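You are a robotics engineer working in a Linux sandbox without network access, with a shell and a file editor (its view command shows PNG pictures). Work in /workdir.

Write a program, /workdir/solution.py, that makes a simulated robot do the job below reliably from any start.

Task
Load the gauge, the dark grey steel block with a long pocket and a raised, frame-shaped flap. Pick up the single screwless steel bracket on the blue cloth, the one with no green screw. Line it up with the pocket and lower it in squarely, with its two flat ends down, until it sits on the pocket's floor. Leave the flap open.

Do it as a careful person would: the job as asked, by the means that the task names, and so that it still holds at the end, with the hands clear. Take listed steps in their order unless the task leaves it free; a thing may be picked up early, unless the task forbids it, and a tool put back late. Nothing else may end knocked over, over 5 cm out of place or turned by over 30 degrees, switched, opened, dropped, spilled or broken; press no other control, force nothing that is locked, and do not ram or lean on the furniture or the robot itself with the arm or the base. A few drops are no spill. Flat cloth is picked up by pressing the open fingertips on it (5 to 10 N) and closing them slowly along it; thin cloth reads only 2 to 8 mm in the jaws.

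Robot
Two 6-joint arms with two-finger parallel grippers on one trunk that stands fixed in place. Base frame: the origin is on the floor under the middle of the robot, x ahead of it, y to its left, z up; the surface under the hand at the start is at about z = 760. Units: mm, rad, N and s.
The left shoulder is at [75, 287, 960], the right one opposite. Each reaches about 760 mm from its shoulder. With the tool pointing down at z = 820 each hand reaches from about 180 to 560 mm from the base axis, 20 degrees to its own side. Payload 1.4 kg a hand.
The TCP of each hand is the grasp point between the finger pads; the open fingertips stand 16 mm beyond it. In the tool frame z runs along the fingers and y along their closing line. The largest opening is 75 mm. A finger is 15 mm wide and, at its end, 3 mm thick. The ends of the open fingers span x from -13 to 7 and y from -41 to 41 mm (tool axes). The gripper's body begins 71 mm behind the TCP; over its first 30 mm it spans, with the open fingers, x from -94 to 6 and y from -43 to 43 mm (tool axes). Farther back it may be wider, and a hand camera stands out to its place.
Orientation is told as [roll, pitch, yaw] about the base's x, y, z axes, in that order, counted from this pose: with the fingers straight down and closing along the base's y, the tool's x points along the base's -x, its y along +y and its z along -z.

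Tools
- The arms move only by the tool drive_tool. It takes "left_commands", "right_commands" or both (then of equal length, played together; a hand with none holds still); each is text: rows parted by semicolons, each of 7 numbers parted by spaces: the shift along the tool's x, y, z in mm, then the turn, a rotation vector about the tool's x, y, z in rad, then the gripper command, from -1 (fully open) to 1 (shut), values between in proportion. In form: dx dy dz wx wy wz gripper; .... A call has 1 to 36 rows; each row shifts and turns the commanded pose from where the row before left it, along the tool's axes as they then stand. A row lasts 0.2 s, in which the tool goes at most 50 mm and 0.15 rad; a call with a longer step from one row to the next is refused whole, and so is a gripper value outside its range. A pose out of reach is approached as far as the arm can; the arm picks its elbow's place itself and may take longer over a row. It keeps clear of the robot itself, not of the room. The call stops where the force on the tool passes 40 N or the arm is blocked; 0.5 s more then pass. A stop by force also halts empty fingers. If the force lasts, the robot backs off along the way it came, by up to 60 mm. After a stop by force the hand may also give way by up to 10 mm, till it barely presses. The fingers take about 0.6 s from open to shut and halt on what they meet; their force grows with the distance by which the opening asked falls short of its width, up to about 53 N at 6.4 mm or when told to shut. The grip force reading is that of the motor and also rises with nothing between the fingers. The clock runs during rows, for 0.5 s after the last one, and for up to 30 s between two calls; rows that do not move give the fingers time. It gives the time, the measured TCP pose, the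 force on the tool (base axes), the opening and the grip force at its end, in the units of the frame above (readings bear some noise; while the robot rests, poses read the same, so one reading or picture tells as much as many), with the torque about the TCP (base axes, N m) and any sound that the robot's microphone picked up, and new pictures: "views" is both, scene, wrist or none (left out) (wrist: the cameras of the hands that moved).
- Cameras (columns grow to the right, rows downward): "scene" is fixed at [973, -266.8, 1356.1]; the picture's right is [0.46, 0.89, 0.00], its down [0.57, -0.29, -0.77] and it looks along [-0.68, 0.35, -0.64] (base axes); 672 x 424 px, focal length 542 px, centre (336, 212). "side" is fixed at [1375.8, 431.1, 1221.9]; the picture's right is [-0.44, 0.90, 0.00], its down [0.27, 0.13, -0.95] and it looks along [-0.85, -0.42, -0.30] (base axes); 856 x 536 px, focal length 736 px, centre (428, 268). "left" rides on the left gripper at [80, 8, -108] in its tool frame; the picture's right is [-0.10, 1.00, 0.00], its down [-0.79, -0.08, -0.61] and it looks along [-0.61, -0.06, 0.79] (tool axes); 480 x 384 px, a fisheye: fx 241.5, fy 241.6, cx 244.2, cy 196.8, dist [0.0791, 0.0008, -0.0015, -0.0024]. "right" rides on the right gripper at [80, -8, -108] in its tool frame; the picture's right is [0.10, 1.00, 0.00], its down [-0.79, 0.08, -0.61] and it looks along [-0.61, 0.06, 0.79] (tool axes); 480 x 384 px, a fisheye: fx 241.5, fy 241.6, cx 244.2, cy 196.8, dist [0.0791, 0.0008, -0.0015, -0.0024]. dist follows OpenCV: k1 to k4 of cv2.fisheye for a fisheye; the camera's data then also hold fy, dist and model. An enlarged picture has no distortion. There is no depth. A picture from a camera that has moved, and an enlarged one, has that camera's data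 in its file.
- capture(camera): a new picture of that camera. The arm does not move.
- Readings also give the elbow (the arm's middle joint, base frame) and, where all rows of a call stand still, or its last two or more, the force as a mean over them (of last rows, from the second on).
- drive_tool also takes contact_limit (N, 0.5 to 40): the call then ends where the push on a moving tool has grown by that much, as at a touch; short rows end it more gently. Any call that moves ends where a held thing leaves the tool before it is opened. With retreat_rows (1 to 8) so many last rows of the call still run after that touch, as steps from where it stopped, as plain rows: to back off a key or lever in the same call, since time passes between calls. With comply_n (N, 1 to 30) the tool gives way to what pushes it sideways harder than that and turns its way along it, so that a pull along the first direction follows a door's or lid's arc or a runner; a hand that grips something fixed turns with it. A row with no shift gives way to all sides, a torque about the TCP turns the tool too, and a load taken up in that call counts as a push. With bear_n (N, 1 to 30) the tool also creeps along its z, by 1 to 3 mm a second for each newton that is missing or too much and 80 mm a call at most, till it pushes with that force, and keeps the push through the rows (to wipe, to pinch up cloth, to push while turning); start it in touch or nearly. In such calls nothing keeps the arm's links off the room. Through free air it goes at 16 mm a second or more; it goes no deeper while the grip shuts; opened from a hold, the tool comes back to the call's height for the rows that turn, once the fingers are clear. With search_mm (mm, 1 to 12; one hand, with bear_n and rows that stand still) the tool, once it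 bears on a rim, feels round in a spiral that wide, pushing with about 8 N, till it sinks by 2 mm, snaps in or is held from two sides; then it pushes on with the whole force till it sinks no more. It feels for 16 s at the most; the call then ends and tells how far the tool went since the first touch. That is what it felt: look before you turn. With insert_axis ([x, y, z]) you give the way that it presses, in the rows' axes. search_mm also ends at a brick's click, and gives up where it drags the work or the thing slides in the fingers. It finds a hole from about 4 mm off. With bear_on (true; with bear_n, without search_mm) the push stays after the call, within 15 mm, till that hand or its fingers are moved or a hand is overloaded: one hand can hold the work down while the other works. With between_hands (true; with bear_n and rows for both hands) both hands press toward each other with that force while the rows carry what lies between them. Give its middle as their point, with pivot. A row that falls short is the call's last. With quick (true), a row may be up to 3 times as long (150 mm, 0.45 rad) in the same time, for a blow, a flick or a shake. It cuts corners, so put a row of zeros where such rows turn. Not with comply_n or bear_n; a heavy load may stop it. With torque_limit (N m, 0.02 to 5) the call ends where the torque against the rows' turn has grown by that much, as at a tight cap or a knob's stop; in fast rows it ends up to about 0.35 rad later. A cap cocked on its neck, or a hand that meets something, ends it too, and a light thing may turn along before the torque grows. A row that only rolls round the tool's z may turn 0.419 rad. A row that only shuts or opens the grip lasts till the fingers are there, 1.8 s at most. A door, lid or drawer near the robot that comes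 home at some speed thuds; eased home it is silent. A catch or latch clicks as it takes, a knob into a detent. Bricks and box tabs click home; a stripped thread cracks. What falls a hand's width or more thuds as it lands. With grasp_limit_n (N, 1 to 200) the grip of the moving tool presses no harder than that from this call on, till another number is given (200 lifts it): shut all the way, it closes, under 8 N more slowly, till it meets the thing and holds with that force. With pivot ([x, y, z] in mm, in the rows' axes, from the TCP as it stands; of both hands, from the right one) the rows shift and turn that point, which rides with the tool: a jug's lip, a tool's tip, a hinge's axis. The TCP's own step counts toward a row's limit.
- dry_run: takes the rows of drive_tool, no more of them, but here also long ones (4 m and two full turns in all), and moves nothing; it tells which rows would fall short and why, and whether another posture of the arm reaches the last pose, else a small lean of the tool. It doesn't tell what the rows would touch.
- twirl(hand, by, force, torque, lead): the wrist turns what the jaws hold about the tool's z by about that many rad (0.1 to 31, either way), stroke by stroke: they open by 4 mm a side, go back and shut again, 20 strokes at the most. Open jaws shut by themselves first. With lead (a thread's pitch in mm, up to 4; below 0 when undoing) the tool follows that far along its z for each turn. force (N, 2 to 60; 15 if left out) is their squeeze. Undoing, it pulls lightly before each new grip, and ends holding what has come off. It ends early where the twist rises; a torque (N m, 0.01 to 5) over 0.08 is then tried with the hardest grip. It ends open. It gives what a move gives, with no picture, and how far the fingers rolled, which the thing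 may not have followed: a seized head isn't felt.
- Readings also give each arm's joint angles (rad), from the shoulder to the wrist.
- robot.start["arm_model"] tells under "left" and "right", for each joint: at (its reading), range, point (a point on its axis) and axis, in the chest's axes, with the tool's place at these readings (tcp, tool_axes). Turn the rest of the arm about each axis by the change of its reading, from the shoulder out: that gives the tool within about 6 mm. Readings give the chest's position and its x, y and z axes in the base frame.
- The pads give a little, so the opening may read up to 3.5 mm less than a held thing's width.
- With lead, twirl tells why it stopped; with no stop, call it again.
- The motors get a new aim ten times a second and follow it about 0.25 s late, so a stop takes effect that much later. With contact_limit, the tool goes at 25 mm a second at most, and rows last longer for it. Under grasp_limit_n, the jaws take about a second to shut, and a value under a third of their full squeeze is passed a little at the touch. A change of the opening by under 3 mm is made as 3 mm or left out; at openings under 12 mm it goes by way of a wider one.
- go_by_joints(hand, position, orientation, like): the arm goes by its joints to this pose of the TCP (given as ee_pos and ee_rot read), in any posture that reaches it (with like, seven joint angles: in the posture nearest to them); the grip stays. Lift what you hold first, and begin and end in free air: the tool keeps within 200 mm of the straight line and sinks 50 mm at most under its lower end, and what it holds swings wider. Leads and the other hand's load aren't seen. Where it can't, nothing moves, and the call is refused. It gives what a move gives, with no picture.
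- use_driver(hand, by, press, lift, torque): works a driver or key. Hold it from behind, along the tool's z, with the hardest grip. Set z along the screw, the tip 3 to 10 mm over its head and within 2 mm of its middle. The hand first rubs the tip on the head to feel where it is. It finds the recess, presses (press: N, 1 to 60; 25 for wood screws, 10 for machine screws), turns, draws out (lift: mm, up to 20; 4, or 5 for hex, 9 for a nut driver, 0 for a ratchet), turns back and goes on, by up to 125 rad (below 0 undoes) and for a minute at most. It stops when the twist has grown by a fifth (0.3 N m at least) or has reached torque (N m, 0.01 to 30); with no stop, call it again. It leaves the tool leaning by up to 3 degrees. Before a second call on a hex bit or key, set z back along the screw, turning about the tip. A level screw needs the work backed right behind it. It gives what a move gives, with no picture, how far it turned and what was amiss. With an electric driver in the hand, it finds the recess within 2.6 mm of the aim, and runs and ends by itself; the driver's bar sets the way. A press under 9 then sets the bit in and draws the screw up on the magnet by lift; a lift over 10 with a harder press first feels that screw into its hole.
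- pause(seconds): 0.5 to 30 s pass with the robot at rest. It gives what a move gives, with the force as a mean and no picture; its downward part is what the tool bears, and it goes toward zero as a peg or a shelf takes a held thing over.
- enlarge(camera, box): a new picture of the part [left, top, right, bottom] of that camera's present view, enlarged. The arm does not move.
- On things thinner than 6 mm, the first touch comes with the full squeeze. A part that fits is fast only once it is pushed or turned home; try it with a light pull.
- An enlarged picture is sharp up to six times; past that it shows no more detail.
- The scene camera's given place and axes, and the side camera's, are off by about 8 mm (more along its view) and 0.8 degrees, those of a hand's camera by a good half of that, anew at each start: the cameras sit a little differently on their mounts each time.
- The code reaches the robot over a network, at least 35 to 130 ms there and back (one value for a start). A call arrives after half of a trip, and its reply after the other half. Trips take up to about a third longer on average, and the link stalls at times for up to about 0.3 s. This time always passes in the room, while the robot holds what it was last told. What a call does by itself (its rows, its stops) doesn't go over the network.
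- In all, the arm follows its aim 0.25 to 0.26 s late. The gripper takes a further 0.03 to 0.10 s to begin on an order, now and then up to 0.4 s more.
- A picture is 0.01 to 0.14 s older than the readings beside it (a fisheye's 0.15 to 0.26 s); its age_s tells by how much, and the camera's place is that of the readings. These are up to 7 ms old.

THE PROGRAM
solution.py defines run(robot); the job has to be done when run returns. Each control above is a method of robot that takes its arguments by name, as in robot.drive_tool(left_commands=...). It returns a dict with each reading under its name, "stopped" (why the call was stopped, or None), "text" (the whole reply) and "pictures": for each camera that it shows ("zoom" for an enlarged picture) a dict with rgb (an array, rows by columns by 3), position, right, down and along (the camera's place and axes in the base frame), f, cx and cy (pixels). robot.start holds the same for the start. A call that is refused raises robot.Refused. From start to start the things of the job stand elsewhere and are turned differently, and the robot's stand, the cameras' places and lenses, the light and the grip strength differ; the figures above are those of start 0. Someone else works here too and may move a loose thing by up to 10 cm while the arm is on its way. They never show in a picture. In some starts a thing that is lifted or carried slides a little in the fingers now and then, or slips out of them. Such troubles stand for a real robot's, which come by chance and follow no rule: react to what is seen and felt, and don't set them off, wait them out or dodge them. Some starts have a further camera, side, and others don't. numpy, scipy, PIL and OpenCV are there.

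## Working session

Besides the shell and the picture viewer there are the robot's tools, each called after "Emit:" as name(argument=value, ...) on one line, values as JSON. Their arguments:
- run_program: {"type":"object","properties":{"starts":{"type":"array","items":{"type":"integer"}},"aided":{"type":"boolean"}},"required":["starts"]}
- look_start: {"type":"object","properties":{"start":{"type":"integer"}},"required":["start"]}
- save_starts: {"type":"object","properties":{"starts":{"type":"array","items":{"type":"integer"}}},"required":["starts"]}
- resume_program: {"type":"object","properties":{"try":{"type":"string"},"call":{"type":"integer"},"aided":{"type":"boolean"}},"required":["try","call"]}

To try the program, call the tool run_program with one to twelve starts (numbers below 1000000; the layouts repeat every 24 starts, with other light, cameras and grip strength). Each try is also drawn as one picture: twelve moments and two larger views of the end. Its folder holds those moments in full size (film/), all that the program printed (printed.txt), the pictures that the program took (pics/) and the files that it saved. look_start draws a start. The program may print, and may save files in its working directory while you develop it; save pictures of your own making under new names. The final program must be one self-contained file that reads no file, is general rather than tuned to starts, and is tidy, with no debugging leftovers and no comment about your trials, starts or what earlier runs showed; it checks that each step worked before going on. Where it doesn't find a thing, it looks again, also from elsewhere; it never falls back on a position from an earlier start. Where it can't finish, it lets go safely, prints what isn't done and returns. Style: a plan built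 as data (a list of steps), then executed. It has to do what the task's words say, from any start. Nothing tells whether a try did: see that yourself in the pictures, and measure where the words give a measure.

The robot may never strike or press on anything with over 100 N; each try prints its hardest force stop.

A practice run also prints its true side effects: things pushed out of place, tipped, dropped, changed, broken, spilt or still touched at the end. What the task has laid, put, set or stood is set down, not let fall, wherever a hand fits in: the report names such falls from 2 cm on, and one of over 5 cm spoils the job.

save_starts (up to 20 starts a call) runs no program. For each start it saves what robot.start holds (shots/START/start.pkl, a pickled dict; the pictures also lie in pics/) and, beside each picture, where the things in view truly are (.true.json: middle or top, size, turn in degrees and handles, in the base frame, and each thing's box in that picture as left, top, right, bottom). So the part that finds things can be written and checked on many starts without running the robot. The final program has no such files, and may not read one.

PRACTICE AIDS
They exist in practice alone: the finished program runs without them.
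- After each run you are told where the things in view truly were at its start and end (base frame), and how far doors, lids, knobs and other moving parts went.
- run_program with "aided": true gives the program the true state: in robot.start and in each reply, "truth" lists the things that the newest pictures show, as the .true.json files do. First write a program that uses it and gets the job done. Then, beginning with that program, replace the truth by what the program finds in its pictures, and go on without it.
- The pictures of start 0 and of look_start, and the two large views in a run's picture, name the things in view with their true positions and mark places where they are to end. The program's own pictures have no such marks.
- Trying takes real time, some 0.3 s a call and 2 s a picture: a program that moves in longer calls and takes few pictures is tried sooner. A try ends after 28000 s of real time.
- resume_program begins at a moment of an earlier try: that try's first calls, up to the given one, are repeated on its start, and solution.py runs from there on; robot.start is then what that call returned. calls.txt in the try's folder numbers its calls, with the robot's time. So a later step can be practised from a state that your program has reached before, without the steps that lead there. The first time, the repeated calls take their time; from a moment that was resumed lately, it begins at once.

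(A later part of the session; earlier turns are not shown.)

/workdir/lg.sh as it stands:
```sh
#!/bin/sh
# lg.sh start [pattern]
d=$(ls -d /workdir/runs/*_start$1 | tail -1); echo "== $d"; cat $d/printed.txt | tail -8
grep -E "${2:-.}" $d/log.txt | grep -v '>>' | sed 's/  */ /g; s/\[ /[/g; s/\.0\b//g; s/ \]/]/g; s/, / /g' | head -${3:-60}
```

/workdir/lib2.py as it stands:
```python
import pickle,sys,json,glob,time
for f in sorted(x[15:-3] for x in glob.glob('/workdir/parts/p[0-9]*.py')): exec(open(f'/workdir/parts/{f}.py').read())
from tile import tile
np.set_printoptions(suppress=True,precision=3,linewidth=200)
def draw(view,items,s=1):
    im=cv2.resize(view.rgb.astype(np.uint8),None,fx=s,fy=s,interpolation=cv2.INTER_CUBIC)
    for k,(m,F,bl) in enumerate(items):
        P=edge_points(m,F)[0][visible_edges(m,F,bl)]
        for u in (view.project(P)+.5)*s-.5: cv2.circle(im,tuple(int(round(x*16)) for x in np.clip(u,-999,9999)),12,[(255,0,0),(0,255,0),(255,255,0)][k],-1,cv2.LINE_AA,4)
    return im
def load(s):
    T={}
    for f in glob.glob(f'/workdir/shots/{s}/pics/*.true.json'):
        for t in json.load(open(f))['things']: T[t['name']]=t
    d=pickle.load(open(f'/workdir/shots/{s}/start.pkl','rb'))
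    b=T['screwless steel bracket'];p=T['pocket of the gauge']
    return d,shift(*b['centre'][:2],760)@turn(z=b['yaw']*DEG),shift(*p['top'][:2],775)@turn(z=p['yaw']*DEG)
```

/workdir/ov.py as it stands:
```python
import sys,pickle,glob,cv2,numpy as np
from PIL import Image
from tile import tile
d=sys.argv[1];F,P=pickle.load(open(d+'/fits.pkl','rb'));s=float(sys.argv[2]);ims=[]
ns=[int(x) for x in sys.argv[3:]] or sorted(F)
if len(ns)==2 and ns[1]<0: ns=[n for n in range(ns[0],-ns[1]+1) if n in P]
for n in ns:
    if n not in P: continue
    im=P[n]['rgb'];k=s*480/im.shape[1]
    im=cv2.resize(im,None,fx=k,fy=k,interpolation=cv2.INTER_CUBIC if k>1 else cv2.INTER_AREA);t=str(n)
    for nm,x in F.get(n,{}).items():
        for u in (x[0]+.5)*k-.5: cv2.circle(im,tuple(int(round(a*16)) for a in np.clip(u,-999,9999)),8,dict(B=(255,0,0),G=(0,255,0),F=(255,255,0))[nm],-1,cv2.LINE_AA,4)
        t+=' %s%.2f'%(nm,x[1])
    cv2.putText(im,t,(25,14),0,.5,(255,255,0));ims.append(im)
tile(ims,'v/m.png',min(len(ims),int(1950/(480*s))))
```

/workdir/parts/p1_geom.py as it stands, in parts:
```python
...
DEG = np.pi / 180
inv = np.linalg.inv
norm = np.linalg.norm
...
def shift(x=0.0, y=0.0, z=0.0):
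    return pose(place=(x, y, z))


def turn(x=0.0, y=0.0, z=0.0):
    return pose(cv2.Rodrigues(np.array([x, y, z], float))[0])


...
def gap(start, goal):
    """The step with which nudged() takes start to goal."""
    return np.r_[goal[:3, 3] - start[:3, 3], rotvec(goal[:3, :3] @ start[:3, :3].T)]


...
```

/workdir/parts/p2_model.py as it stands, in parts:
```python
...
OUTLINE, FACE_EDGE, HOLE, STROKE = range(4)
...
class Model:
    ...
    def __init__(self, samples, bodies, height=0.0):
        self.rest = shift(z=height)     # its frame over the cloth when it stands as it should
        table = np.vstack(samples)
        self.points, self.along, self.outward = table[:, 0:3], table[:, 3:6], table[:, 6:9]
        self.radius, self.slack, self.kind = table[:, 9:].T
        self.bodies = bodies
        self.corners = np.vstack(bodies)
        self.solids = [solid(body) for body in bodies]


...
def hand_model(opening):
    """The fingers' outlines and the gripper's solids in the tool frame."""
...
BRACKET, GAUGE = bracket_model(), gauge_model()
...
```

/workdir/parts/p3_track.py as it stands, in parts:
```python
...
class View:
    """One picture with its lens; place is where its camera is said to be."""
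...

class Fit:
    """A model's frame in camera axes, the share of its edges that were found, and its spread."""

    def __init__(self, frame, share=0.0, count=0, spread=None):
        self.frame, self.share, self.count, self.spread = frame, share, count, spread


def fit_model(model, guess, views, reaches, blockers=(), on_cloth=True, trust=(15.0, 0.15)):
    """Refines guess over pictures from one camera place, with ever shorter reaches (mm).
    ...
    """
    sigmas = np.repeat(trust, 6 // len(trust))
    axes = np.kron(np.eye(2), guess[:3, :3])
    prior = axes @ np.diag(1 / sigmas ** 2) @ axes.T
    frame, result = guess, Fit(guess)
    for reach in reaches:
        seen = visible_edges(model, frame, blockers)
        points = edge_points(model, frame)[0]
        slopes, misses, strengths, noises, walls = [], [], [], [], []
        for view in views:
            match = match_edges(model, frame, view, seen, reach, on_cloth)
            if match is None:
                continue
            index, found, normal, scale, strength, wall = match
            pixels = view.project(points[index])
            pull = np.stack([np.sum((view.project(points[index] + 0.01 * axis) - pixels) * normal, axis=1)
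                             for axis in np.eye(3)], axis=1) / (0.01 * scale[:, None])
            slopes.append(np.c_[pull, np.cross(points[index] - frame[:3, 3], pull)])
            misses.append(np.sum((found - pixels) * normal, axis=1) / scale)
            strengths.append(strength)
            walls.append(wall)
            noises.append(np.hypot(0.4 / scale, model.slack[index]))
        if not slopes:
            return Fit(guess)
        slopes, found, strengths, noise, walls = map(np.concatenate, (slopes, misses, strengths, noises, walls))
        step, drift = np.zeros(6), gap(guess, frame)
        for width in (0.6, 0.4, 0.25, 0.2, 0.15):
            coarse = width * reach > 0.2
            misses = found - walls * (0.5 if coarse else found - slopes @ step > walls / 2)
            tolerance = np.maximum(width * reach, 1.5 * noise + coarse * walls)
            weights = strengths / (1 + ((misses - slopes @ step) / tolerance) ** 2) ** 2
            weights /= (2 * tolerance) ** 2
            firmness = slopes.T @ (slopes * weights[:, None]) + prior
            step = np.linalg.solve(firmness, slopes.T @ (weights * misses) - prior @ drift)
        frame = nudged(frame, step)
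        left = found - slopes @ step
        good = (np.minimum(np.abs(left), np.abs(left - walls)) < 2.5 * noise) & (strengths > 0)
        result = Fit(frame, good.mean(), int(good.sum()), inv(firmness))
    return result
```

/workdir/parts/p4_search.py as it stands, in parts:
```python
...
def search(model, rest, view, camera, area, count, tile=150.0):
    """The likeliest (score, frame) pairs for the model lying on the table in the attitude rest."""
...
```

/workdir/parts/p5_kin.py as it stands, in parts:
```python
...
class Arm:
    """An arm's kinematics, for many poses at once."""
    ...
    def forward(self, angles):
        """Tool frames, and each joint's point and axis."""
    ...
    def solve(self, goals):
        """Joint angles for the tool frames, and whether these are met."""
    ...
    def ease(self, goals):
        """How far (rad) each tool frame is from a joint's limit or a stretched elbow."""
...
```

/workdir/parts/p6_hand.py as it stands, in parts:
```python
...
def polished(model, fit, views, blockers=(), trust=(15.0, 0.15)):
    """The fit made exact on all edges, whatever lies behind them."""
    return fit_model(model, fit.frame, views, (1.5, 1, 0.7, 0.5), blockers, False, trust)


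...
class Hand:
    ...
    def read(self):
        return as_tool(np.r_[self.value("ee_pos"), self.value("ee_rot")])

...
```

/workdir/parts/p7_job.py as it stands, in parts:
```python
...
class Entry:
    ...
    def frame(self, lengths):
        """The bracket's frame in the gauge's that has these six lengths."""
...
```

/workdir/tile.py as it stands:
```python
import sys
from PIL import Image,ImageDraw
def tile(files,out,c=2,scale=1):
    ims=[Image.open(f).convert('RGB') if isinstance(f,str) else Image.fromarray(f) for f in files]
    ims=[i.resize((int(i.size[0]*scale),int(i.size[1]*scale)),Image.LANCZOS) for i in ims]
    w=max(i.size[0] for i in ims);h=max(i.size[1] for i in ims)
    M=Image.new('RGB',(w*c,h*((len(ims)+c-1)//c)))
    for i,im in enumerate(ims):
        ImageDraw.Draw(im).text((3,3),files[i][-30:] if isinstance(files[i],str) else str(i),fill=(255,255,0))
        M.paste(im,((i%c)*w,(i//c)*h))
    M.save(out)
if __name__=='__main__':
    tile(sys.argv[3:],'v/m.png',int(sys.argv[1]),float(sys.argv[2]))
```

```bash
cd /workdir && sed -n '131,136p' runs/012_start18/calls.txt | cut -c1-600; python3 - <<'E'
import re
t=open('/workdir/runs/012_start18/replies.txt').read().split('## ')
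for b in t[1:]:
    n=int(b.split()[0])
    if 118<=n<=142 and 'drive_tool' in b:
        g=lambda k:re.search(k+r': (.*)',b).group(1)
        print(n,b.split("'")[3][:58],g('left_ee_pos'),g('left_force'),g('left_joint angles'), [l for l in b.split('\n')[1:] if l and not re.match(r' ?(clock|left_|right_|chest|left joints)',l)])
E
```

```text
131 132.1 s drive_tool
132 132.2 s enlarge
133 134.8 s drive_tool
134 134.9 s enlarge
135 136.3 s drive_tool
136 136.4 s enlarge
118 -1.718545 -1.802968 1.319444 0.001738 -0.003963 0.006577 1 [449.3, -58.6, 805.5] [-1.3, 2.7, 0.9] [0.764, 1.264, 0.0, 0.508, 1.171, 1.574, -0.22] []
120 -1.770819 -1.303697 0.966330 0.004823 -0.006660 0.004429 1 [448.5, -58.7, 802.2] [2.4, -0.5, 1.2] [0.764, 1.281, 0.0, 0.485, 1.182, 1.571, -0.222] []
122 -1.384830 0.571568 -2.287136 0.008522 -0.010775 -0.002817  [449.5, -57.9, 803.2] [7.0, -5.6, -1.4] [0.742, 1.21, 0.0, 0.625, 1.091, 1.506, -0.223] []
124 0.906355 0.143590 2.104454 0.007477 0.002668 -0.002359 1.0 [454.5, -70.2, 811.4] [-3.7, 3.2, 0.1] [0.735, 1.223, 0.0, 0.567, 1.091, 1.449, -0.232] []
126 1.407891 0.272498 -2.960886 -0.004843 -0.000155 -0.001630  [451.1, -66.8, 816.5] [1.3, -1.5, -1.4] [0.735, 1.216, 0.0, 0.562, 1.121, 1.45, -0.232] []
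127 2.359788 0.211555 0.727336 -0.014303 0.012322 0.001584 1.0 [445.1, -54.3, 815.1] [3.5, -2.8, -0.5] [0.759, 1.211, 0.0, 0.574, 1.162, 1.562, -0.223] []
129 -1.134130 1.400121 1.938326 -0.007558 -0.001327 -0.000687  [450.4, -57.1, 819.1] [-3.1, 3.8, 0.8] [0.763, 1.239, 0.0, 0.503, 1.19, 1.581, -0.218] []
131 1.019456 0.177355 1.508072 0.001297 0.003367 0.000121 1.00 [450.0, -55.8, 812.4] [2.2, -1.0, 1.1] [0.761, 1.243, 0.0, 0.522, 1.175, 1.58, -0.218] []
133 -1.173977 0.413415 -2.343631 -0.001037 -0.005348 -0.000065 [452.7, -56.5, 822.8] [-6.4, 5.7, -2.1] [0.759, 1.216, 0.0, 0.534, 1.169, 1.581, -0.222] []
135 1.989732 -0.168730 2.226942 0.004120 0.010465 -0.001220 1. [452.7, -56.6, 824.9] [1.9, -2.0, 0.3] [0.757, 1.225, 0.0, 0.511, 1.187, 1.58, -0.222] []
137 1.445558 -0.032027 1.351672 0.003112 0.007735 -0.000976 1. [452.3, -55.9, 825.6] [0.2, 0.2, 1.1] [0.757, 1.262, 0.0, 0.433, 1.239, 1.578, -0.222] []
139 -1.084178 0.352489 -2.591867 -0.001024 -0.005324 -0.000309 [452.9, -56.9, 839.5] [0.5, -1.0, 0.2] [0.757, 1.196, 0.0, 0.511, 1.199, 1.574, -0.222] []
```

```bash
cd /workdir && cat > t12.py <<'E'
from lib2 import *
d,B,G=load(18);a=Arm(d,'left')
print(a.at,a.limits.T,a.points,a.axes)
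for j3 in (0.1,0.2,0.3,0.43,0.5,0.6,0.7,0.8,0.9,1.0,1.1,1.2):
    q=np.array([[0.757,1.262,j3,1.239,1.578,-0.222]]);T,p,_=a.forward(q);p=p[0]
    print(j3,norm(p[2]-p[1])+norm(p[3]-p[2])-norm(p[3]-p[1]),a.ease(T),T[0,:3,3])
E
python3 t12.py; ./lg.sh 18 'pick up|line it|sight|play|G \[' 16
```

```text
[0.51  0.223 1.479 1.439 1.578 0.51 ] [[-2.583 -1.536  0.035 -1.536  0.035 -2.059]
 [ 3.019  2.059  3.054  1.536  3.107  2.059]] [[  59.9  300.   919.1]
 [  77.3  290.2  960. ]
 [ 128.2  261.8 1217.5]
 [ 347.   139.3 1245.1]
 [ 381.5  120.  1171.2]
 [ 347.2  139.5 1135.8]] [[ 0.     0.    -1.   ]
 [ 0.488  0.873  0.   ]
 [ 0.488  0.873  0.   ]
 [ 0.488  0.873  0.   ]
 [ 0.873 -0.488  0.001]
 [-0.005 -0.006  1.   ]]
0.1 1.265089816399609 [0.008] [493.018 -94.313 921.623]
0.2 0.10360174962170277 [0.001] [483.27  -85.105 890.856]
0.3 0.23163507011486217 [0.002] [471.339 -73.834 861.581]
0.43 2.324987604841226 [0.015] [452.761 -56.283 826.233]
0.5 4.351756430784974 [0.029] [441.421 -45.57  808.66 ]
0.6 8.333530007734566 [0.056] [423.734 -28.861 785.543]
0.7 13.584221367675013 [0.091] [404.457 -10.65  764.97 ]
0.8 20.090684270116355 [0.134] [383.784   8.88  747.148]
0.9 27.83662705370017 [0.186] [361.92   29.534 732.254]
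1.0 36.8026524565542 [0.245] [339.085  51.106 720.437]
1.1 46.96630490598233 [0.297] [315.507  73.381 711.815]
1.2 58.30212507777287 [0.297] [291.42   96.136 706.475]
== /workdir/runs/012_start18
could not lower it to the pocket's floor: the left hand is at the end of its reach
could not lower it to the pocket's floor: the bracket would not enter the pocket
could not lower it to the pocket's floor: the bracket would not enter the pocket
could not lower it to the pocket's floor: the bracket would not enter the pocket
 pick up the bracket ['left' 'grip w12 [-17. 0. 28. 0. -20. 0.] cost 0.16']
 line it up with the pocket ['left' 'entry 1 -1']
 G [456.53 -64.42 775. 0. 0. -57.38] B [424.84 111.53 760. 0. 0. 9.21]
9 sight left G0.89 [469.68 -69.43 775. -0. 0. -55.36] bias [1.6 0.57 -1.41]
10 sight left B0.97 [430.18 104.87 760. -0. 0. 11.35] bias [0.83 0.78 -1.44]
13 sight left B0.99 [429.46 104.36 760. -0. 0. 11.25] bias [1.51 0.81 -1.56]
16 sight left B0.96 [429.37 104.22 760. -0. 0. 11.28] bias [2.03 0.78 -1.54]
26 sight left G0.94 [460.97 -66.04 775. -0. 0. -55.27] bias [-0.61 0.1 -2.32]
29 play [-22.62 13.83]
30 sight left G0.85 [460.65 -67.9 775. -0. 0. -55.13] bias [-0.56 0.12 -1.79]
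 pick up the bracket ['right' 'grip w67 [-0. -8. 23. 0. -32. 90.] cost 0.45']
 line it up with the pocket ['right' 'entry 1 1']
 G [456.68 -64.57 775. 0. 0. -57.63] B [464.17 -68.77 810.65 5.55 -0.42 -55.4]
166 sight right G0.65 None bias [0. 0. 0.]
167 sight right B0.90 [430.61 132.73 760. 0. -0. -41.92] bias [-10.45 -1.42 2.5]
170 sight right B0.88 [428.17 132.15 760. 0. -0. -42.45] bias [-10.97 -2.15 3.59]
```

```bash
cd /workdir && cat parts/x4.py; ls runs/009_start13 runs/008_start15; head -70 runs/009_start13/log.txt | cut -c1-200
```

```text
def run(robot):
    h=Hand(robot,'right');o=Hand(robot,'left');o.move([shift(280,380,1000)@DOWN])
    rec=[];rng=np.random.default_rng(0)
    def go(tag,qs,rest=0):
        h.drive(list(h.arm.forward(np.array(qs))[0]),speed=28,rest=rest)
        rec.append((tag,qs[-1],h.value('joint angles'),h.read(),h.value('force'),h.value('wrist_torque'),h.reply['clock'],qs[0]))
    for name,T in (('near',shift(420,-330,850)@DOWN@turn(y=-15*DEG)),('far',shift(680,-300,850)@DOWN@turn(y=-42*DEG))):
        h.move([shift(z=60)@T,T]);q0=h.arm.solve(h.aim)[0][0]
        ramp=np.r_[0:20,20:-20:-1,-20:20,20:-20:-1,-20:1]*.0015
        for a in ramp: go(name+'ramp',[q0+a])
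        for i in range(14):
            q=q0+rng.uniform(-.012,.012,6)
            go(name+'dither',[q+np.array([.014,.028,.016,.02,.02,.02])*(1-k/20)*(-1)**k for k in range(21)])
        for a in (.006,.010,.014,.018,.022,.026,.030):
            for s in (1,1,-1,-1):
                q=h.arm.solve(h.read())[0][0]
                go(name+'pulse',[q+s*a,q])
    pickle.dump((rec,{k:v for k,v in robot.start.items() if k!='pictures'}),open('rec.pkl','wb'))
runs/008_start15:
calls.txt
film
film.png
fits.pkl
log.txt
pics
printed.txt
replies.txt
solution.py

runs/009_start13:
calls.txt
film
film.png
fits.pkl
log.txt
pics
printed.txt
rec.pkl
replies.txt
solution.py
state.txt
cal True [  84.3    -9.95 -104.82  -37.64   -0.05   84.41]
0 0 -1.0 3.5467586517333984
0 1 0.43224168751612413 3.962887763977051
1 0 -1.0 3.5512924194335938
1 1 -1.0 3.749100685119629
5 sight 0.94 [370.84  91.86 760.     0.     0.    59.62] bias [ 0.    0.   -1.82 -0.52 -1.2   0.  ]
15 sight 0.93 [372.49  90.67 760.     0.     0.    59.25] bias [ 0.    0.   -2.4  -0.34 -1.12  0.  ]
20 up 0.94 173 [ 0.57  0.17 -0.67  0.25 -0.24 -0.  ] w 10.7 27.7 F [-0.7, 0.7, -4.7] sd [0.08 0.08 0.33 0.15 0.19 0.13]
22 G 0.92 367 [ 390.44 -152.28  775.     -0.     -0.   -174.68] bias [ 0.    0.    0.84 -0.3  -0.79  0.  ] sd [0.05 0.15 0.34 0.15 0.08 0.08]
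26 G 0.93 388 [ 390.91 -152.25  775.     -0.     -0.   -174.71] bias [ 0.    0.    0.53 -0.19 -0.89  0.  ] sd [0.05 0.11 0.29 0.14 0.1  0.1 ]
30 G 0.93 372 [ 390.31 -151.5   775.     -0.     -0.   -174.58] bias [ 0.    0.    0.43 -0.23 -0.72  0.  ] sd [0.05 0.1  0.27 0.15 0.11 0.11]
```

```bash
cd /workdir && cat plot.py && cat > t13.py <<'E'
from lib2 import *
rec,st=pickle.load(open('runs/009_start13/rec.pkl','rb'));a=Arm(st,'right')
for name in('near','far'):
    R=[r for r in rec if r[0]==name+'ramp']
    c=np.array([r[1] for r in R]);q=np.array([r[2] for r in R])[:,[0,1,3,4,5,6]];qs=a.solve([r[3] for r in R])[0]
    T,P,A=a.forward(qs)
    F=np.array([r[4] for r in R]);M=np.array([r[5] for r in R])
    tau=np.einsum('njk,nk->nj',np.cross(A,T[:,None,:3,3]-P)/1000,F)+np.einsum('njk,nk->nj',A,M)
    lag=c-qs
    print(name,'kp',[round(np.polyfit(lag[:,j],tau[:,j],1)[0],1) for j in range(6)],'lagsd',lag.std(0)*1e3,'q-qs',(q-qs).mean(0)*1e3,(q-qs).std(0)*1e3)
    for i in range(20,100,2): print(round((c[i,0]-c[0,0])*1e3,1),((qs[i]-c[0])*1e3).round(1),(lag[i]*1e3).round(1))
print(R[0][2],R[0][4])
E
python3 t13.py
```

```text
import numpy as np,cv2
from tile import tile
COL=[(0,0,255),(255,0,0),(0,150,0),(200,0,200),(0,170,170),(150,100,0),(0,0,0)]
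def panel(series,title='',w=320,h=320,lines=True):
    im=np.full((h,w,3),255,np.uint8)
    X=np.concatenate([s[0] for s in series]);Y=np.concatenate([s[1] for s in series])
    x0,x1,y0,y1=X.min(),X.max()+1e-9,Y.min(),Y.max()+1e-9
    for k,(x,y) in enumerate(series):
        P=np.c_[15+(np.array(x)-x0)/(x1-x0)*(w-30),h-20-(np.array(y)-y0)/(y1-y0)*(h-50)].round().astype(np.int32)
        if lines: cv2.polylines(im,[P],False,COL[k%7],1,cv2.LINE_AA)
        for p in P: cv2.circle(im,tuple(map(int,p)),2,COL[k%7],-1)
    cv2.putText(im,title,(20,12),0,.4,(0,0,0));cv2.putText(im,'x %.3g..%.3g y %.3g..%.3g'%(x0,x1,y0,y1),(5,h-5),0,.4,(0,0,0))
    cv2.rectangle(im,(0,0),(w-1,h-1),(128,128,128))
    return im
def show(ps,c): tile(ps,'v/m.png',c)Traceback (most recent call last):
  File "/workdir/t13.py", line 2, in <module>
    rec,st=pickle.load(open('runs/009_start13/rec.pkl','rb'));a=Arm(st,'right')
    ^^^^^^
ValueError: too many values to unpack (expected 2)
```

```bash
cd /workdir && ls runs/*/rec.pkl; sed -i 's#runs/009_start13#runs/011_start5#' t13.py; python3 t13.py
```

```text
runs/009_start13/rec.pkl
runs/011_start5/rec.pkl
near kp [np.float64(-38.2), np.float64(-34.9), np.float64(-51.3), np.float64(-2.7), np.float64(12.4), np.float64(-7.8)] lagsd [3.884 9.491 3.591 4.008 4.443 5.513] q-qs [ 0.114  0.142 -0.342 -0.146  0.119 -0.197] [0.712 0.887 1.189 1.216 1.022 0.894]
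30.0 [25.7 24.6 27.1 30.7 25.7 25.8] [ 4.3  5.4  2.9 -0.7  4.3  4.2]
27.0 [24.9 25.2 26.7 30.6 25.5 25. ] [ 2.1  1.8  0.3 -3.6  1.5  2. ]
24.0 [22.2 24.1 26.9 26.6 23.1 24.4] [ 1.8 -0.1 -2.9 -2.6  0.9 -0.4]
21.0 [22.1 23.3 26.8 16.5 22.3 23.4] [-1.1 -2.3 -5.8  4.5 -1.3 -2.4]
18.0 [20.5 23.  24.5 17.1 21.3 23.8] [-2.5 -5.  -6.5  0.9 -3.3 -5.8]
15.0 [20.3 23.5 20.7 16.4 22.  23.7] [-5.3 -8.5 -5.7 -1.4 -7.  -8.7]
12.0 [15.4 22.3 18.9 11.7 14.5 14.1] [ -3.4 -10.3  -6.9   0.3  -2.5  -2.1]
9.0 [10.6 22.4 14.8 13.1  9.1 13.3] [ -1.6 -13.4  -5.8  -4.1  -0.1  -4.3]
6.0 [ 7.6 14.2 14.6  1.6  8.3 11.6] [-1.6 -8.2 -8.6  4.4 -2.3 -5.6]
3.0 [ 7.9 14.2  5.   5.1  8.  12.1] [ -4.9 -11.2  -2.   -2.1  -5.   -9.1]
0.0 [ 3.7 12.3  2.7  2.4  4.8  5.2] [ -3.7 -12.3  -2.7  -2.4  -4.8  -5.2]
-3.0 [-0.6 11.5  3.8 -1.4 -0.3  5.9] [ -2.4 -14.5  -6.8  -1.6  -2.7  -8.9]
-6.0 [-1.7  5.7  1.4 -5.2 -1.8  0.3] [ -4.3 -11.7  -7.4  -0.8  -4.2  -6.3]
-9.0 [ -6.5   0.3  -1.7 -13.4  -6.2  -3.1] [-2.5 -9.3 -7.3  4.4 -2.8 -5.9]
-12.0 [ -8.6  -1.1  -4.2 -13.7  -4.1  -5. ] [ -3.4 -10.9  -7.8   1.7  -7.9  -7. ]
-15.0 [-10.8  -3.9  -5.2 -16.2 -12.1  -9.8] [ -4.2 -11.1  -9.8   1.2  -2.9  -5.2]
-18.0 [-16.4  -4.  -12.8 -12.9 -18.3 -12.1] [ -1.6 -14.   -5.2  -5.1   0.3  -5.9]
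-21.0 [-16.7 -10.5 -12.  -21.2 -18.2 -16.9] [ -4.3 -10.5  -9.    0.2  -2.8  -4.1]
-24.0 [-20.8 -15.1 -16.8 -30.7 -20.7 -18.2] [-3.2 -8.9 -7.2  6.7 -3.3 -5.8]
-27.0 [-23.9 -16.2 -17.9 -30.2 -21.5 -25.8] [ -3.1 -10.8  -9.1   3.2  -5.5  -1.2]
-30.0 [-30.3 -15.  -22.8 -29.  -28.2 -27.1] [  0.3 -15.   -7.2  -1.   -1.8  -2.9]
-27.0 [-26.6 -17.  -21.4 -32.6 -25.1 -25.3] [ -0.4 -10.   -5.6   5.6  -1.9  -1.7]
-24.0 [-24.8 -16.4 -21.7 -28.1 -23.3 -24.8] [ 0.8 -7.6 -2.3  4.1 -0.7  0.8]
-21.0 [-24.6 -16.6 -21.  -28.6 -23.3 -24.5] [ 3.6 -4.4 -0.   7.6  2.3  3.5]
-18.0 [-23.5 -17.2 -12.5 -29.6 -21.5 -24.7] [ 5.5 -0.8 -5.5 11.6  3.5  6.7]
-15.0 [-21.9 -16.7 -12.9 -20.8 -21.4 -24.4] [ 6.9  1.7 -2.1  5.8  6.4  9.4]
-12.0 [-15.5 -16.9 -10.6 -18.5 -15.4 -13.7] [ 3.5  4.9 -1.4  6.5  3.4  1.7]
-9.0 [-11.1 -15.7  -2.5 -19.1 -12.2 -12.6] [ 2.1  6.7 -6.5 10.1  3.2  3.6]
-6.0 [-10.2 -15.5  -0.4 -11.4 -11.6  -7.2] [ 4.2  9.5 -5.6  5.4  5.6  1.2]
-3.0 [ -7.6 -14.6  -1.   -9.8  -9.8  -8.7] [ 4.6 11.6 -2.   6.8  6.8  5.7]
0.0 [-4.4 -9.6  0.8 -5.  -5.1 -6.8] [ 4.4  9.6 -0.8  5.   5.1  6.8]
3.0 [-1.1 -7.5  3.2 -1.7 -2.8 -1. ] [ 4.1 10.5 -0.2  4.7  5.8  4. ]
6.0 [ 0.3 -2.4 10.   4.2  0.5 -1.9] [ 5.7  8.4 -4.   1.8  5.5  7.9]
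9.0 [ 1.7 -0.6  9.9  4.3  2.5  5.3] [ 7.3  9.6 -0.9  4.7  6.5  3.7]
12.0 [ 7.1  2.  10.8  5.4  7.7  4.6] [ 4.9 10.   1.2  6.6  4.3  7.4]
15.0 [ 7.7  2.1 17.9  5.3  8.4  5. ] [ 7.3 12.9 -2.9  9.7  6.6 10. ]
18.0 [13.7  7.7 17.3 12.9 15.6 14.6] [ 4.3 10.3  0.7  5.1  2.4  3.4]
21.0 [13.9 13.6 23.9 17.5 14.7 14.5] [ 7.1  7.4 -2.9  3.5  6.3  6.5]
24.0 [16.5 14.9 24.2 15.8 14.9 15.1] [ 7.5  9.1 -0.2  8.2  9.1  8.9]
27.0 [22.1 20.5 23.5 24.6 20.1 16.5] [ 4.9  6.5  3.5  2.4  6.9 10.5]
far kp [np.float64(-53.4), np.float64(-36.6), np.float64(20.0), np.float64(-27.6), np.float64(8.8), np.float64(-9.1)] lagsd [ 4.176 11.656  7.383  6.059  4.676  5.407] q-qs [ 0.175  0.452 -0.727  0.195 -0.167 -0.136] [0.621 1.027 1.999 1.604 0.948 0.724]
30.0 [22.5 24.8 23.6 29.  23.  23.4] [7.5 5.2 6.4 1.  7.  6.6]
27.0 [22.3 27.6 13.  36.8 22.8 23.2] [ 4.7 -0.6 14.  -9.8  4.2  3.8]
24.0 [21.  23.5 22.9 21.9 22.3 22. ] [3.  0.5 1.1 2.1 1.7 2. ]
21.0 [19.5 26.5  6.8 30.  22.7 22.4] [ 1.5 -5.5 14.2 -9.  -1.7 -1.4]
18.0 [17.6 25.8  9.7 21.8 22.3 21.6] [ 0.4 -7.8  8.3 -3.8 -4.3 -3.6]
15.0 [17.  23.8 19.7  7.8 21.4 20.2] [-2.  -8.8 -4.7  7.2 -6.4 -5.2]
12.0 [14.8 23.6 14.8 11.7 14.5 15.4] [ -2.8 -11.6  -2.8   0.3  -2.5  -3.4]
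9.0 [12.6 26.8  2.4 15.  14.5 15.2] [ -3.6 -17.8   6.6  -6.   -5.5  -6.2]
6.0 [ 9.4 22.9  2.5  9.7 11.3  8.8] [ -3.4 -16.9   3.5  -3.7  -5.3  -2.8]
3.0 [ 5.9 25.  -1.6 11.7  9.7  6.8] [ -2.9 -22.    4.6  -8.7  -6.7  -3.8]
0.0 [ 3.3 20.4  3.5 -0.8  5.4  4. ] [ -3.3 -20.4  -3.5   0.8  -5.4  -4. ]
-3.0 [ 2.6 14.9 -2.  -2.8  4.7  1.9] [ -5.6 -17.9  -1.   -0.2  -7.7  -4.9]
-6.0 [-1.5 17.1 -6.3 -0.8  3.   1.1] [ -4.5 -23.1   0.3  -5.2  -9.   -7.1]
-9.0 [ -5.7  12.1  -3.2 -10.9  -6.5  -2.8] [ -3.3 -21.1  -5.8   1.9  -2.5  -6.2]
-12.0 [ -8.4  11.2  -4.5 -13.7  -6.3  -4.7] [ -3.6 -23.2  -7.5   1.7  -5.7  -7.3]
-15.0 [-12.6   2.2  -6.7 -18.4 -13.6  -9.2] [ -2.4 -17.2  -8.3   3.4  -1.4  -5.8]
-18.0 [-14.1  -2.3  -9.4 -25.2 -13.8 -10.1] [ -3.9 -15.7  -8.6   7.2  -4.2  -7.9]
-21.0 [-17.9  -4.6 -15.8 -25.4 -18.1 -16.3] [ -3.1 -16.4  -5.2   4.4  -2.9  -4.7]
-24.0 [-20.3  -4.8 -25.1 -20.9 -19.9 -17.9] [ -3.7 -19.2   1.1  -3.1  -4.1  -6.1]
-27.0 [-22.8  -9.5 -17.4 -30.9 -17.8 -19.6] [ -4.2 -17.5  -9.6   3.9  -9.2  -7.4]
-30.0 [-28.3 -10.2 -24.8 -30.6 -24.8 -28.1] [ -1.7 -19.8  -5.2   0.6  -5.2  -1.9]
-27.0 [-27.5  -9.7 -25.5 -25.5 -25.1 -27.7] [  0.5 -17.3  -1.5  -1.5  -1.9   0.7]
-24.0 [-26.4 -11.4 -19.  -30.3 -24.4 -26.9] [  2.4 -12.6  -5.    6.3   0.4   2.9]
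-21.0 [-25.8 -10.5 -16.3 -26.8 -26.8 -26.7] [  4.8 -10.5  -4.7   5.8   5.8   5.7]
-18.0 [-22.8 -11.7 -13.1 -24.  -18.4 -22.6] [ 4.8 -6.3 -4.9  6.   0.4  4.6]
-15.0 [-21.3 -13.4   3.4 -31.8 -18.6 -23.1] [  6.3  -1.6 -18.4  16.8   3.6   8.1]
-12.0 [-17.6 -11.5  -6.4 -17.  -15.5 -19.2] [ 5.6 -0.5 -5.6  5.   3.5  7.2]
-9.0 [-15.7 -12.3  -3.7 -11.8 -13.  -17.9] [ 6.7  3.3 -5.3  2.8  4.   8.9]
-6.0 [-13.1 -11.6  -4.1 -10.1 -12.4 -11. ] [ 7.1  5.6 -1.9  4.1  6.4  5. ]
-3.0 [ -9.2 -10.2   1.5  -7.2  -7.7 -10.4] [ 6.2  7.2 -4.5  4.2  4.7  7.4]
0.0 [-4.4 -4.7 -5.4  2.2 -3.  -3.3] [ 4.4  4.7  5.4 -2.2  3.   3.3]
3.0 [-3.1 -1.9  1.7  3.3 -3.4 -3.8] [ 6.1  4.9  1.3 -0.3  6.4  6.8]
6.0 [ 2.3 -3.9 10.8 -1.9  5.6  1.7] [ 3.7  9.9 -4.8  7.9  0.4  4.3]
9.0 [2.9 1.5 8.8 5.8 3.6 0.7] [6.1 7.5 0.2 3.2 5.4 8.3]
12.0 [ 5.8  1.2 13.3  6.6  8.4  7.4] [ 6.2 10.8 -1.3  5.4  3.6  4.6]
15.0 [ 8.1  8.9 15.6 13.6  8.5  7.8] [ 6.9  6.1 -0.6  1.4  6.5  7.2]
18.0 [12.6 15.1 11.3 20.9 15.5 12.9] [ 5.4  2.9  6.7 -2.9  2.5  5.1]
21.0 [13.7 18.1 15.8 22.3 14.8 12.2] [ 7.3  2.9  5.2 -1.3  6.2  8.8]
24.0 [17.1 21.6 14.2 29.5 19.9 18.9] [ 6.9  2.4  9.8 -5.5  4.1  5.1]
27.0 [19.6 22.  19.3 27.  19.4 21. ] [ 7.4  5.   7.7 -0.   7.6  6. ]
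[-0.003, 0.997, 0.0, 0.97, 0.431, 1.567, -0.003] [0.0, -0.6, 1.6]
```

```bash
cd /workdir && ./lg.sh 15 'sight|cal' 30; ./lg.sh 1 'sight|cal|pick up' 30; cat t10.py
```

```text
== /workdir/runs/012_start15
could not pick up the bracket: the bracket is not where it was
could not line it up with the pocket: the gauge is not where it was
could not line it up with the pocket: the gauge is not where it was
8 cal F0.91 [80.24 12.34 -103.1 -37.8 -0.05 95.58]
9 sight left G0.89 [391.38 -121.24 775. 0. 0. -122.8] bias [-0.16 -0.52 0.79]
10 sight left B0.97 [430.86 87.28 760. 0. -0. 17.7] bias [0.6 -0.93 0.21]
13 sight left B0.18 None bias [0.6 -0.93 0.21]
20 sight left B0.96 [521.66 98.95 760. 0. -0. 18.99] bias [0.53 -0.82 0.44]
23 sight left B0.99 [520.53 95.73 760. 0. -0. 18.79] bias [0.73 -0.66 0.44]
26 sight left B1.00 [520.86 95.98 760. 0. -0. 18.77] bias [0.74 -0.53 0.44]
35 sight left G0.67 None bias [0.74 -0.53 0.44]
40 sight left G0.63 None bias [0.74 -0.53 0.44]
45 sight left G0.73 [410.99 -135.63 775. -0. 0. -121.56] bias [-15.23 -3.68 -4.13]
49 sight left G0.93 [396.92 -124.6 775. 0. 0. -123.12] bias [-5.1 -0.33 0.34]
== /workdir/runs/012_start1
could not line it up with the pocket: the gauge is not where it was
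could not line it up with the pocket: the gauge is not where it was
could not line it up with the pocket: the gauge is not where it was
could not line it up with the pocket: the gauge is not where it was
 pick up the bracket ['right' 'grip w67 [0. 12. 21. 0. -48. -90.] cost 0.65']
8 cal F0.93 [82.51 -7.56 -112.38 -37.87 -0.11 84.61]
9 sight right B1.00 [424.98 111.87 760. 0. -0. 98.02] bias [-1.61 -3.65 -1.37]
12 sight right B1.00 [423.91 113.42 760. 0. -0. 98.09] bias [-1.86 -3.64 -1.53]
15 sight right B1.00 [423.68 114.1 760. 0. -0. 98.11] bias [-1.76 -3.65 -1.5]
24 sight right G0.82 None bias [-1.76 -3.65 -1.5]
29 sight right G0.82 None bias [-1.76 -3.65 -1.5]
34 sight right G0.83 None bias [-1.76 -3.65 -1.5]
39 sight right G0.86 None bias [-1.76 -3.65 -1.5]
from lib2 import *
def six(T): return np.r_[T[:3,3],Rotation.from_matrix(T[:3,:3]).as_euler('xyz')/DEG].round(2)
for d,ns,w in (('runs/010_start1',(54,56,58,60,64),66),('runs/010_start13',(36,44,50),10),('runs/010_start8',(56,64),10)):
    F,P=pickle.load(open(d+'/fits.pkl','rb'))
    for n in ns:
        _,sh,fr,bl=F[n]['G'];v=[View(P[n])];fb=F[n]['B'][2]
        bl=[(hand_model(w).solids,bl[0]),(BRACKET.solids,fb)]
        print(n,round(sh,2),six(inv(fr)@fb),end=' ')
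        for dy in(-2,2):
            f=fit_model(GAUGE,fr@shift(dy,dy),v,(4,3,2),bl)
            f=fit_model(GAUGE,f.frame,v,(2,1.5,1,.7,.5),bl,on_cloth=False)
            print('|',round(f.share,2),six(inv(f.frame)@fb),end=' ')
        print()
```

```bash
cd /workdir && python3 ov.py runs/012_start15 1 35 40 45 49 && cp v/m.png v/a.png && python3 ov.py runs/012_start1 1 24 29 34 39 && python3 -c "
from PIL import Image
a=Image.open('v/a.png');b=Image.open('v/m.png');c=Image.new('RGB',(max(a.width,b.width),a.height+b.height));c.paste(a,(0,0));c.paste(b,(0,a.height));c.save('v/m.png');print(c.size)"
```

```text
(1920, 960)
```

View /workdir/v/m.png

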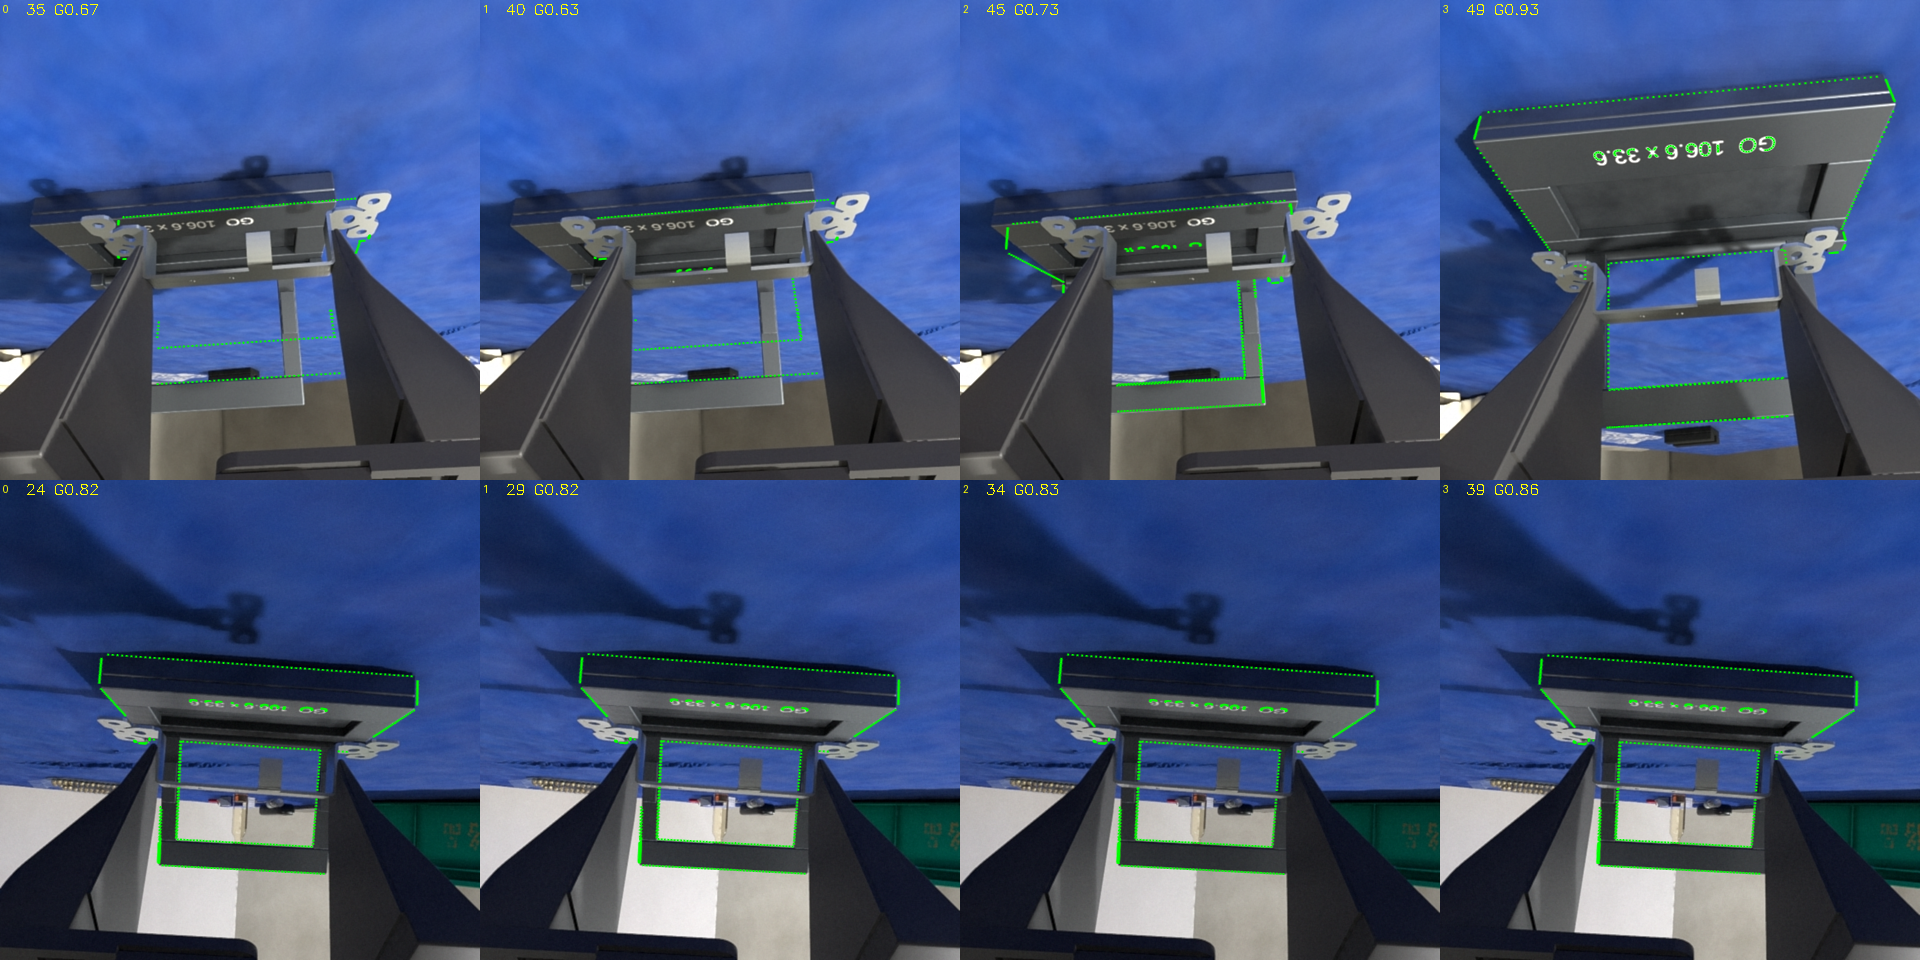

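```bash
cd /workdir && python3 - <<'E'
import re
p='parts/p3_track.py';s=open(p).read()
s=s.replace('''class Fit:
    """A model's frame in camera axes, the share of its edges that were found, and its spread."""

    def __init__(self, frame, share=0.0, count=0, spread=None):
        self.frame, self.share, self.count, self.spread = frame, share, count, spread
''','''# A model's frame in camera axes, with the share and the count of its edge samples that were found.
Fit = namedtuple("Fit", "frame share count", defaults=(0.0, 0))


def best_of(*fits):
    return max(fits, key=lambda fit: fit.share * min(1.0, fit.count / 80))
''')
s=s.replace('''        slopes, misses, strengths, noises, walls = [], [], [], [], []
''','''        parts = []
''')
s=s.replace('''            slopes.append(np.c_[pull, np.cross(points[index] - frame[:3, 3], pull)])
            misses.append(np.sum((found - pixels) * normal, axis=1) / scale)
            strengths.append(strength)
            walls.append(wall)
            noises.append(np.hypot(0.4 / scale, model.slack[index]))
        if not slopes:
            return Fit(guess)
        slopes, found, strengths, noise, walls = map(np.concatenate, (slopes, misses, strengths, noises, walls))
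''','''            parts.append((np.c_[pull, np.cross(points[index] - frame[:3, 3], pull)],
                          np.sum((found - pixels) * normal, axis=1) / scale, strength,
                          np.hypot(0.4 / scale, model.slack[index]), wall, model.family[index]))
        if not parts:
            return Fit(guess)
        slopes, found, strengths, noise, walls, family = map(np.concatenate, zip(*parts))
''')
s=s.replace('''        result = Fit(frame, good.mean(), int(good.sum()), inv(firmness))
''','''        votes = np.minimum(1.0, 50 / np.bincount(family)[family])
        result = Fit(frame, np.average(good, weights=votes), int(good.sum()))
''')
open(p,'w').write(s)
p='parts/p2_model.py';s=open(p).read()
s=s.replace('''        self.bodies = bodies
''','''        self.family = np.where(self.kind < HOLE, np.abs(self.along).argmax(axis=1), 3)      # by direction
        self.bodies = bodies
''')
open(p,'w').write(s)
E
cat > t14.py <<'E'
from lib2 import *
def six(T): return np.r_[T[:3,3],Rotation.from_matrix(T[:3,:3]).as_euler('xyz')/DEG].round(1)
def wide(model,guess,views,bl,margin):
    best=Fit(guess);k=0
    for a,b in sorted(product((-1,0,1),repeat=2),key=norm):
        k+=1
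        f=fit_model(model,guess@shift(a*margin*.6,b*margin*.6),views,(14,10,7,5),bl,trust=(20,20,5,.02,.02,.04))
        f=fit_model(model,f.frame,views,(4,3,2),bl)
        best=best_of(best,polished(model,f,views,bl))
        if best.share>.8: break
    return best,k
rng=np.random.default_rng(0)
for d,ns,w,m in (('012_start15',(35,45,49),66,'G'),('012_start1',(24,),66,'G'),('012_start18',(26,30),10,'G'),('012_start18',(9,166),75,'G'),('012_start18',(10,167),75,'B'),('012_start1',(9,12),75,'B')):
    F,P=pickle.load(open('runs/'+d+'/fits.pkl','rb'));M=GAUGE if m=='G' else BRACKET
    for n in ns:
        _,sh,fr,b=F[n][m];v=[View(P[n])]
        bl=[(hand_model(w).solids,b[0])]+[(BRACKET.solids,x) for x in b[1:]]
        old=polished(M,Fit(fr),v,bl)
        ref=best_of(old,wide(M,fr,v,bl,35)[0]);t=time.time();o=[]
        for i in range(10):
            g=turn(*rng.normal(0,.02,3))@ref.frame@shift(*rng.normal(0,[14,14,3]))@turn(z=rng.normal(0,.04))
            f,k=wide(M,g,v,bl,35);e=norm(gap(f.frame,ref.frame)[:3]);o.append('%d%s'%(k,'' if e<1.5 else '(%.0f %.2f)'%(e,f.share)))
        print(d,n,m,'%.2f old %.2f ref %.2f n%d'%(sh,old.share,ref.share,ref.count),six(inv(fr)@ref.frame),' '.join(o),'%.1fs'%((time.time()-t)/10))
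E
python3 t14.py
```

```text
012_start15 35 G 0.67 old 0.57 ref 0.70 n224 [-21.5  -4.5  -4.7   3.9  -2.2   3.2] 9(8 0.76) 9(36 0.56) 9(18 0.65) 9(36 0.57) 9(10 0.61) 9(9 0.55) 9(9 0.55) 9(9 0.55) 9(8 0.76) 9(36 0.57) 1.4s
012_start15 45 G 0.73 old 0.56 ref 0.73 n392 [ -0.3 -12.9  -6.7   0.6  -1.2  -1.5] 9 9 2(3 0.91) 9 9 9 9 9 9 9(10 0.50) 1.3s
012_start15 49 G 0.93 old 0.95 ref 0.95 n468 [ 0.  0. -0. -0. -0. -0.] 1 1 1 2 1 5 1 2 1 1 0.3s
012_start1 24 G 0.82 old 0.76 ref 0.77 n433 [ 0. -0. -0. -0.  0.  0.] 9 9 9 9 9(22 0.37) 9 9 9(27 0.44) 9(24 0.43) 9 1.4s
012_start18 26 G 0.94 old 0.95 ref 0.95 n570 [ 0.  0. -0.  0.  0. -0.] 4 1 1 1 1 1 1 1 1 1 0.2s
012_start18 30 G 0.85 old 0.69 ref 0.69 n350 [ 0. -0. -0. -0. -0. -0.] 9 9 9 9 9 9 9 9 9 9 1.3s
012_start18 9 G 0.89 old 0.82 ref 0.82 n502 [0. 0. 0. 0. 0. 0.] 9 2 1 1 1 1 1 2 6 1 0.3s
012_start18 166 G 0.65 old 0.73 ref 1.00 n137 [-4.7 -2.1  2.9  2.5  1.   0.5] 3 2 1 2 1 3 1 2 1 1 0.2s
012_start18 10 B 0.97 old 0.95 ref 0.95 n358 [-0.  0.  0.  0.  0.  0.] 2 1 1 1 1 5 1 1 9(13 0.27) 4 0.2s
012_start18 167 B 0.90 old 0.86 ref 0.86 n360 [ 0. -0.  0. -0. -0. -0.] 3 1 1 1 3 1 2 2 4 1 0.1s
012_start1 9 B 1.00 old 1.00 ref 1.00 n390 [ 0.  0.  0.  0. -0.  0.] 1 1 1 1 1 5 1 7 2 1 0.1s
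012_start1 12 B 1.00 old 1.00 ref 1.00 n400 [-0. -0. -0. -0. -0.  0.] 1 1 1 1 1 1 1 1 1 1 0.1s
```

```bash
cd /workdir && python3 ov.py runs/012_start18 0.9 164 165 30 166
```

```text
(no output)
```

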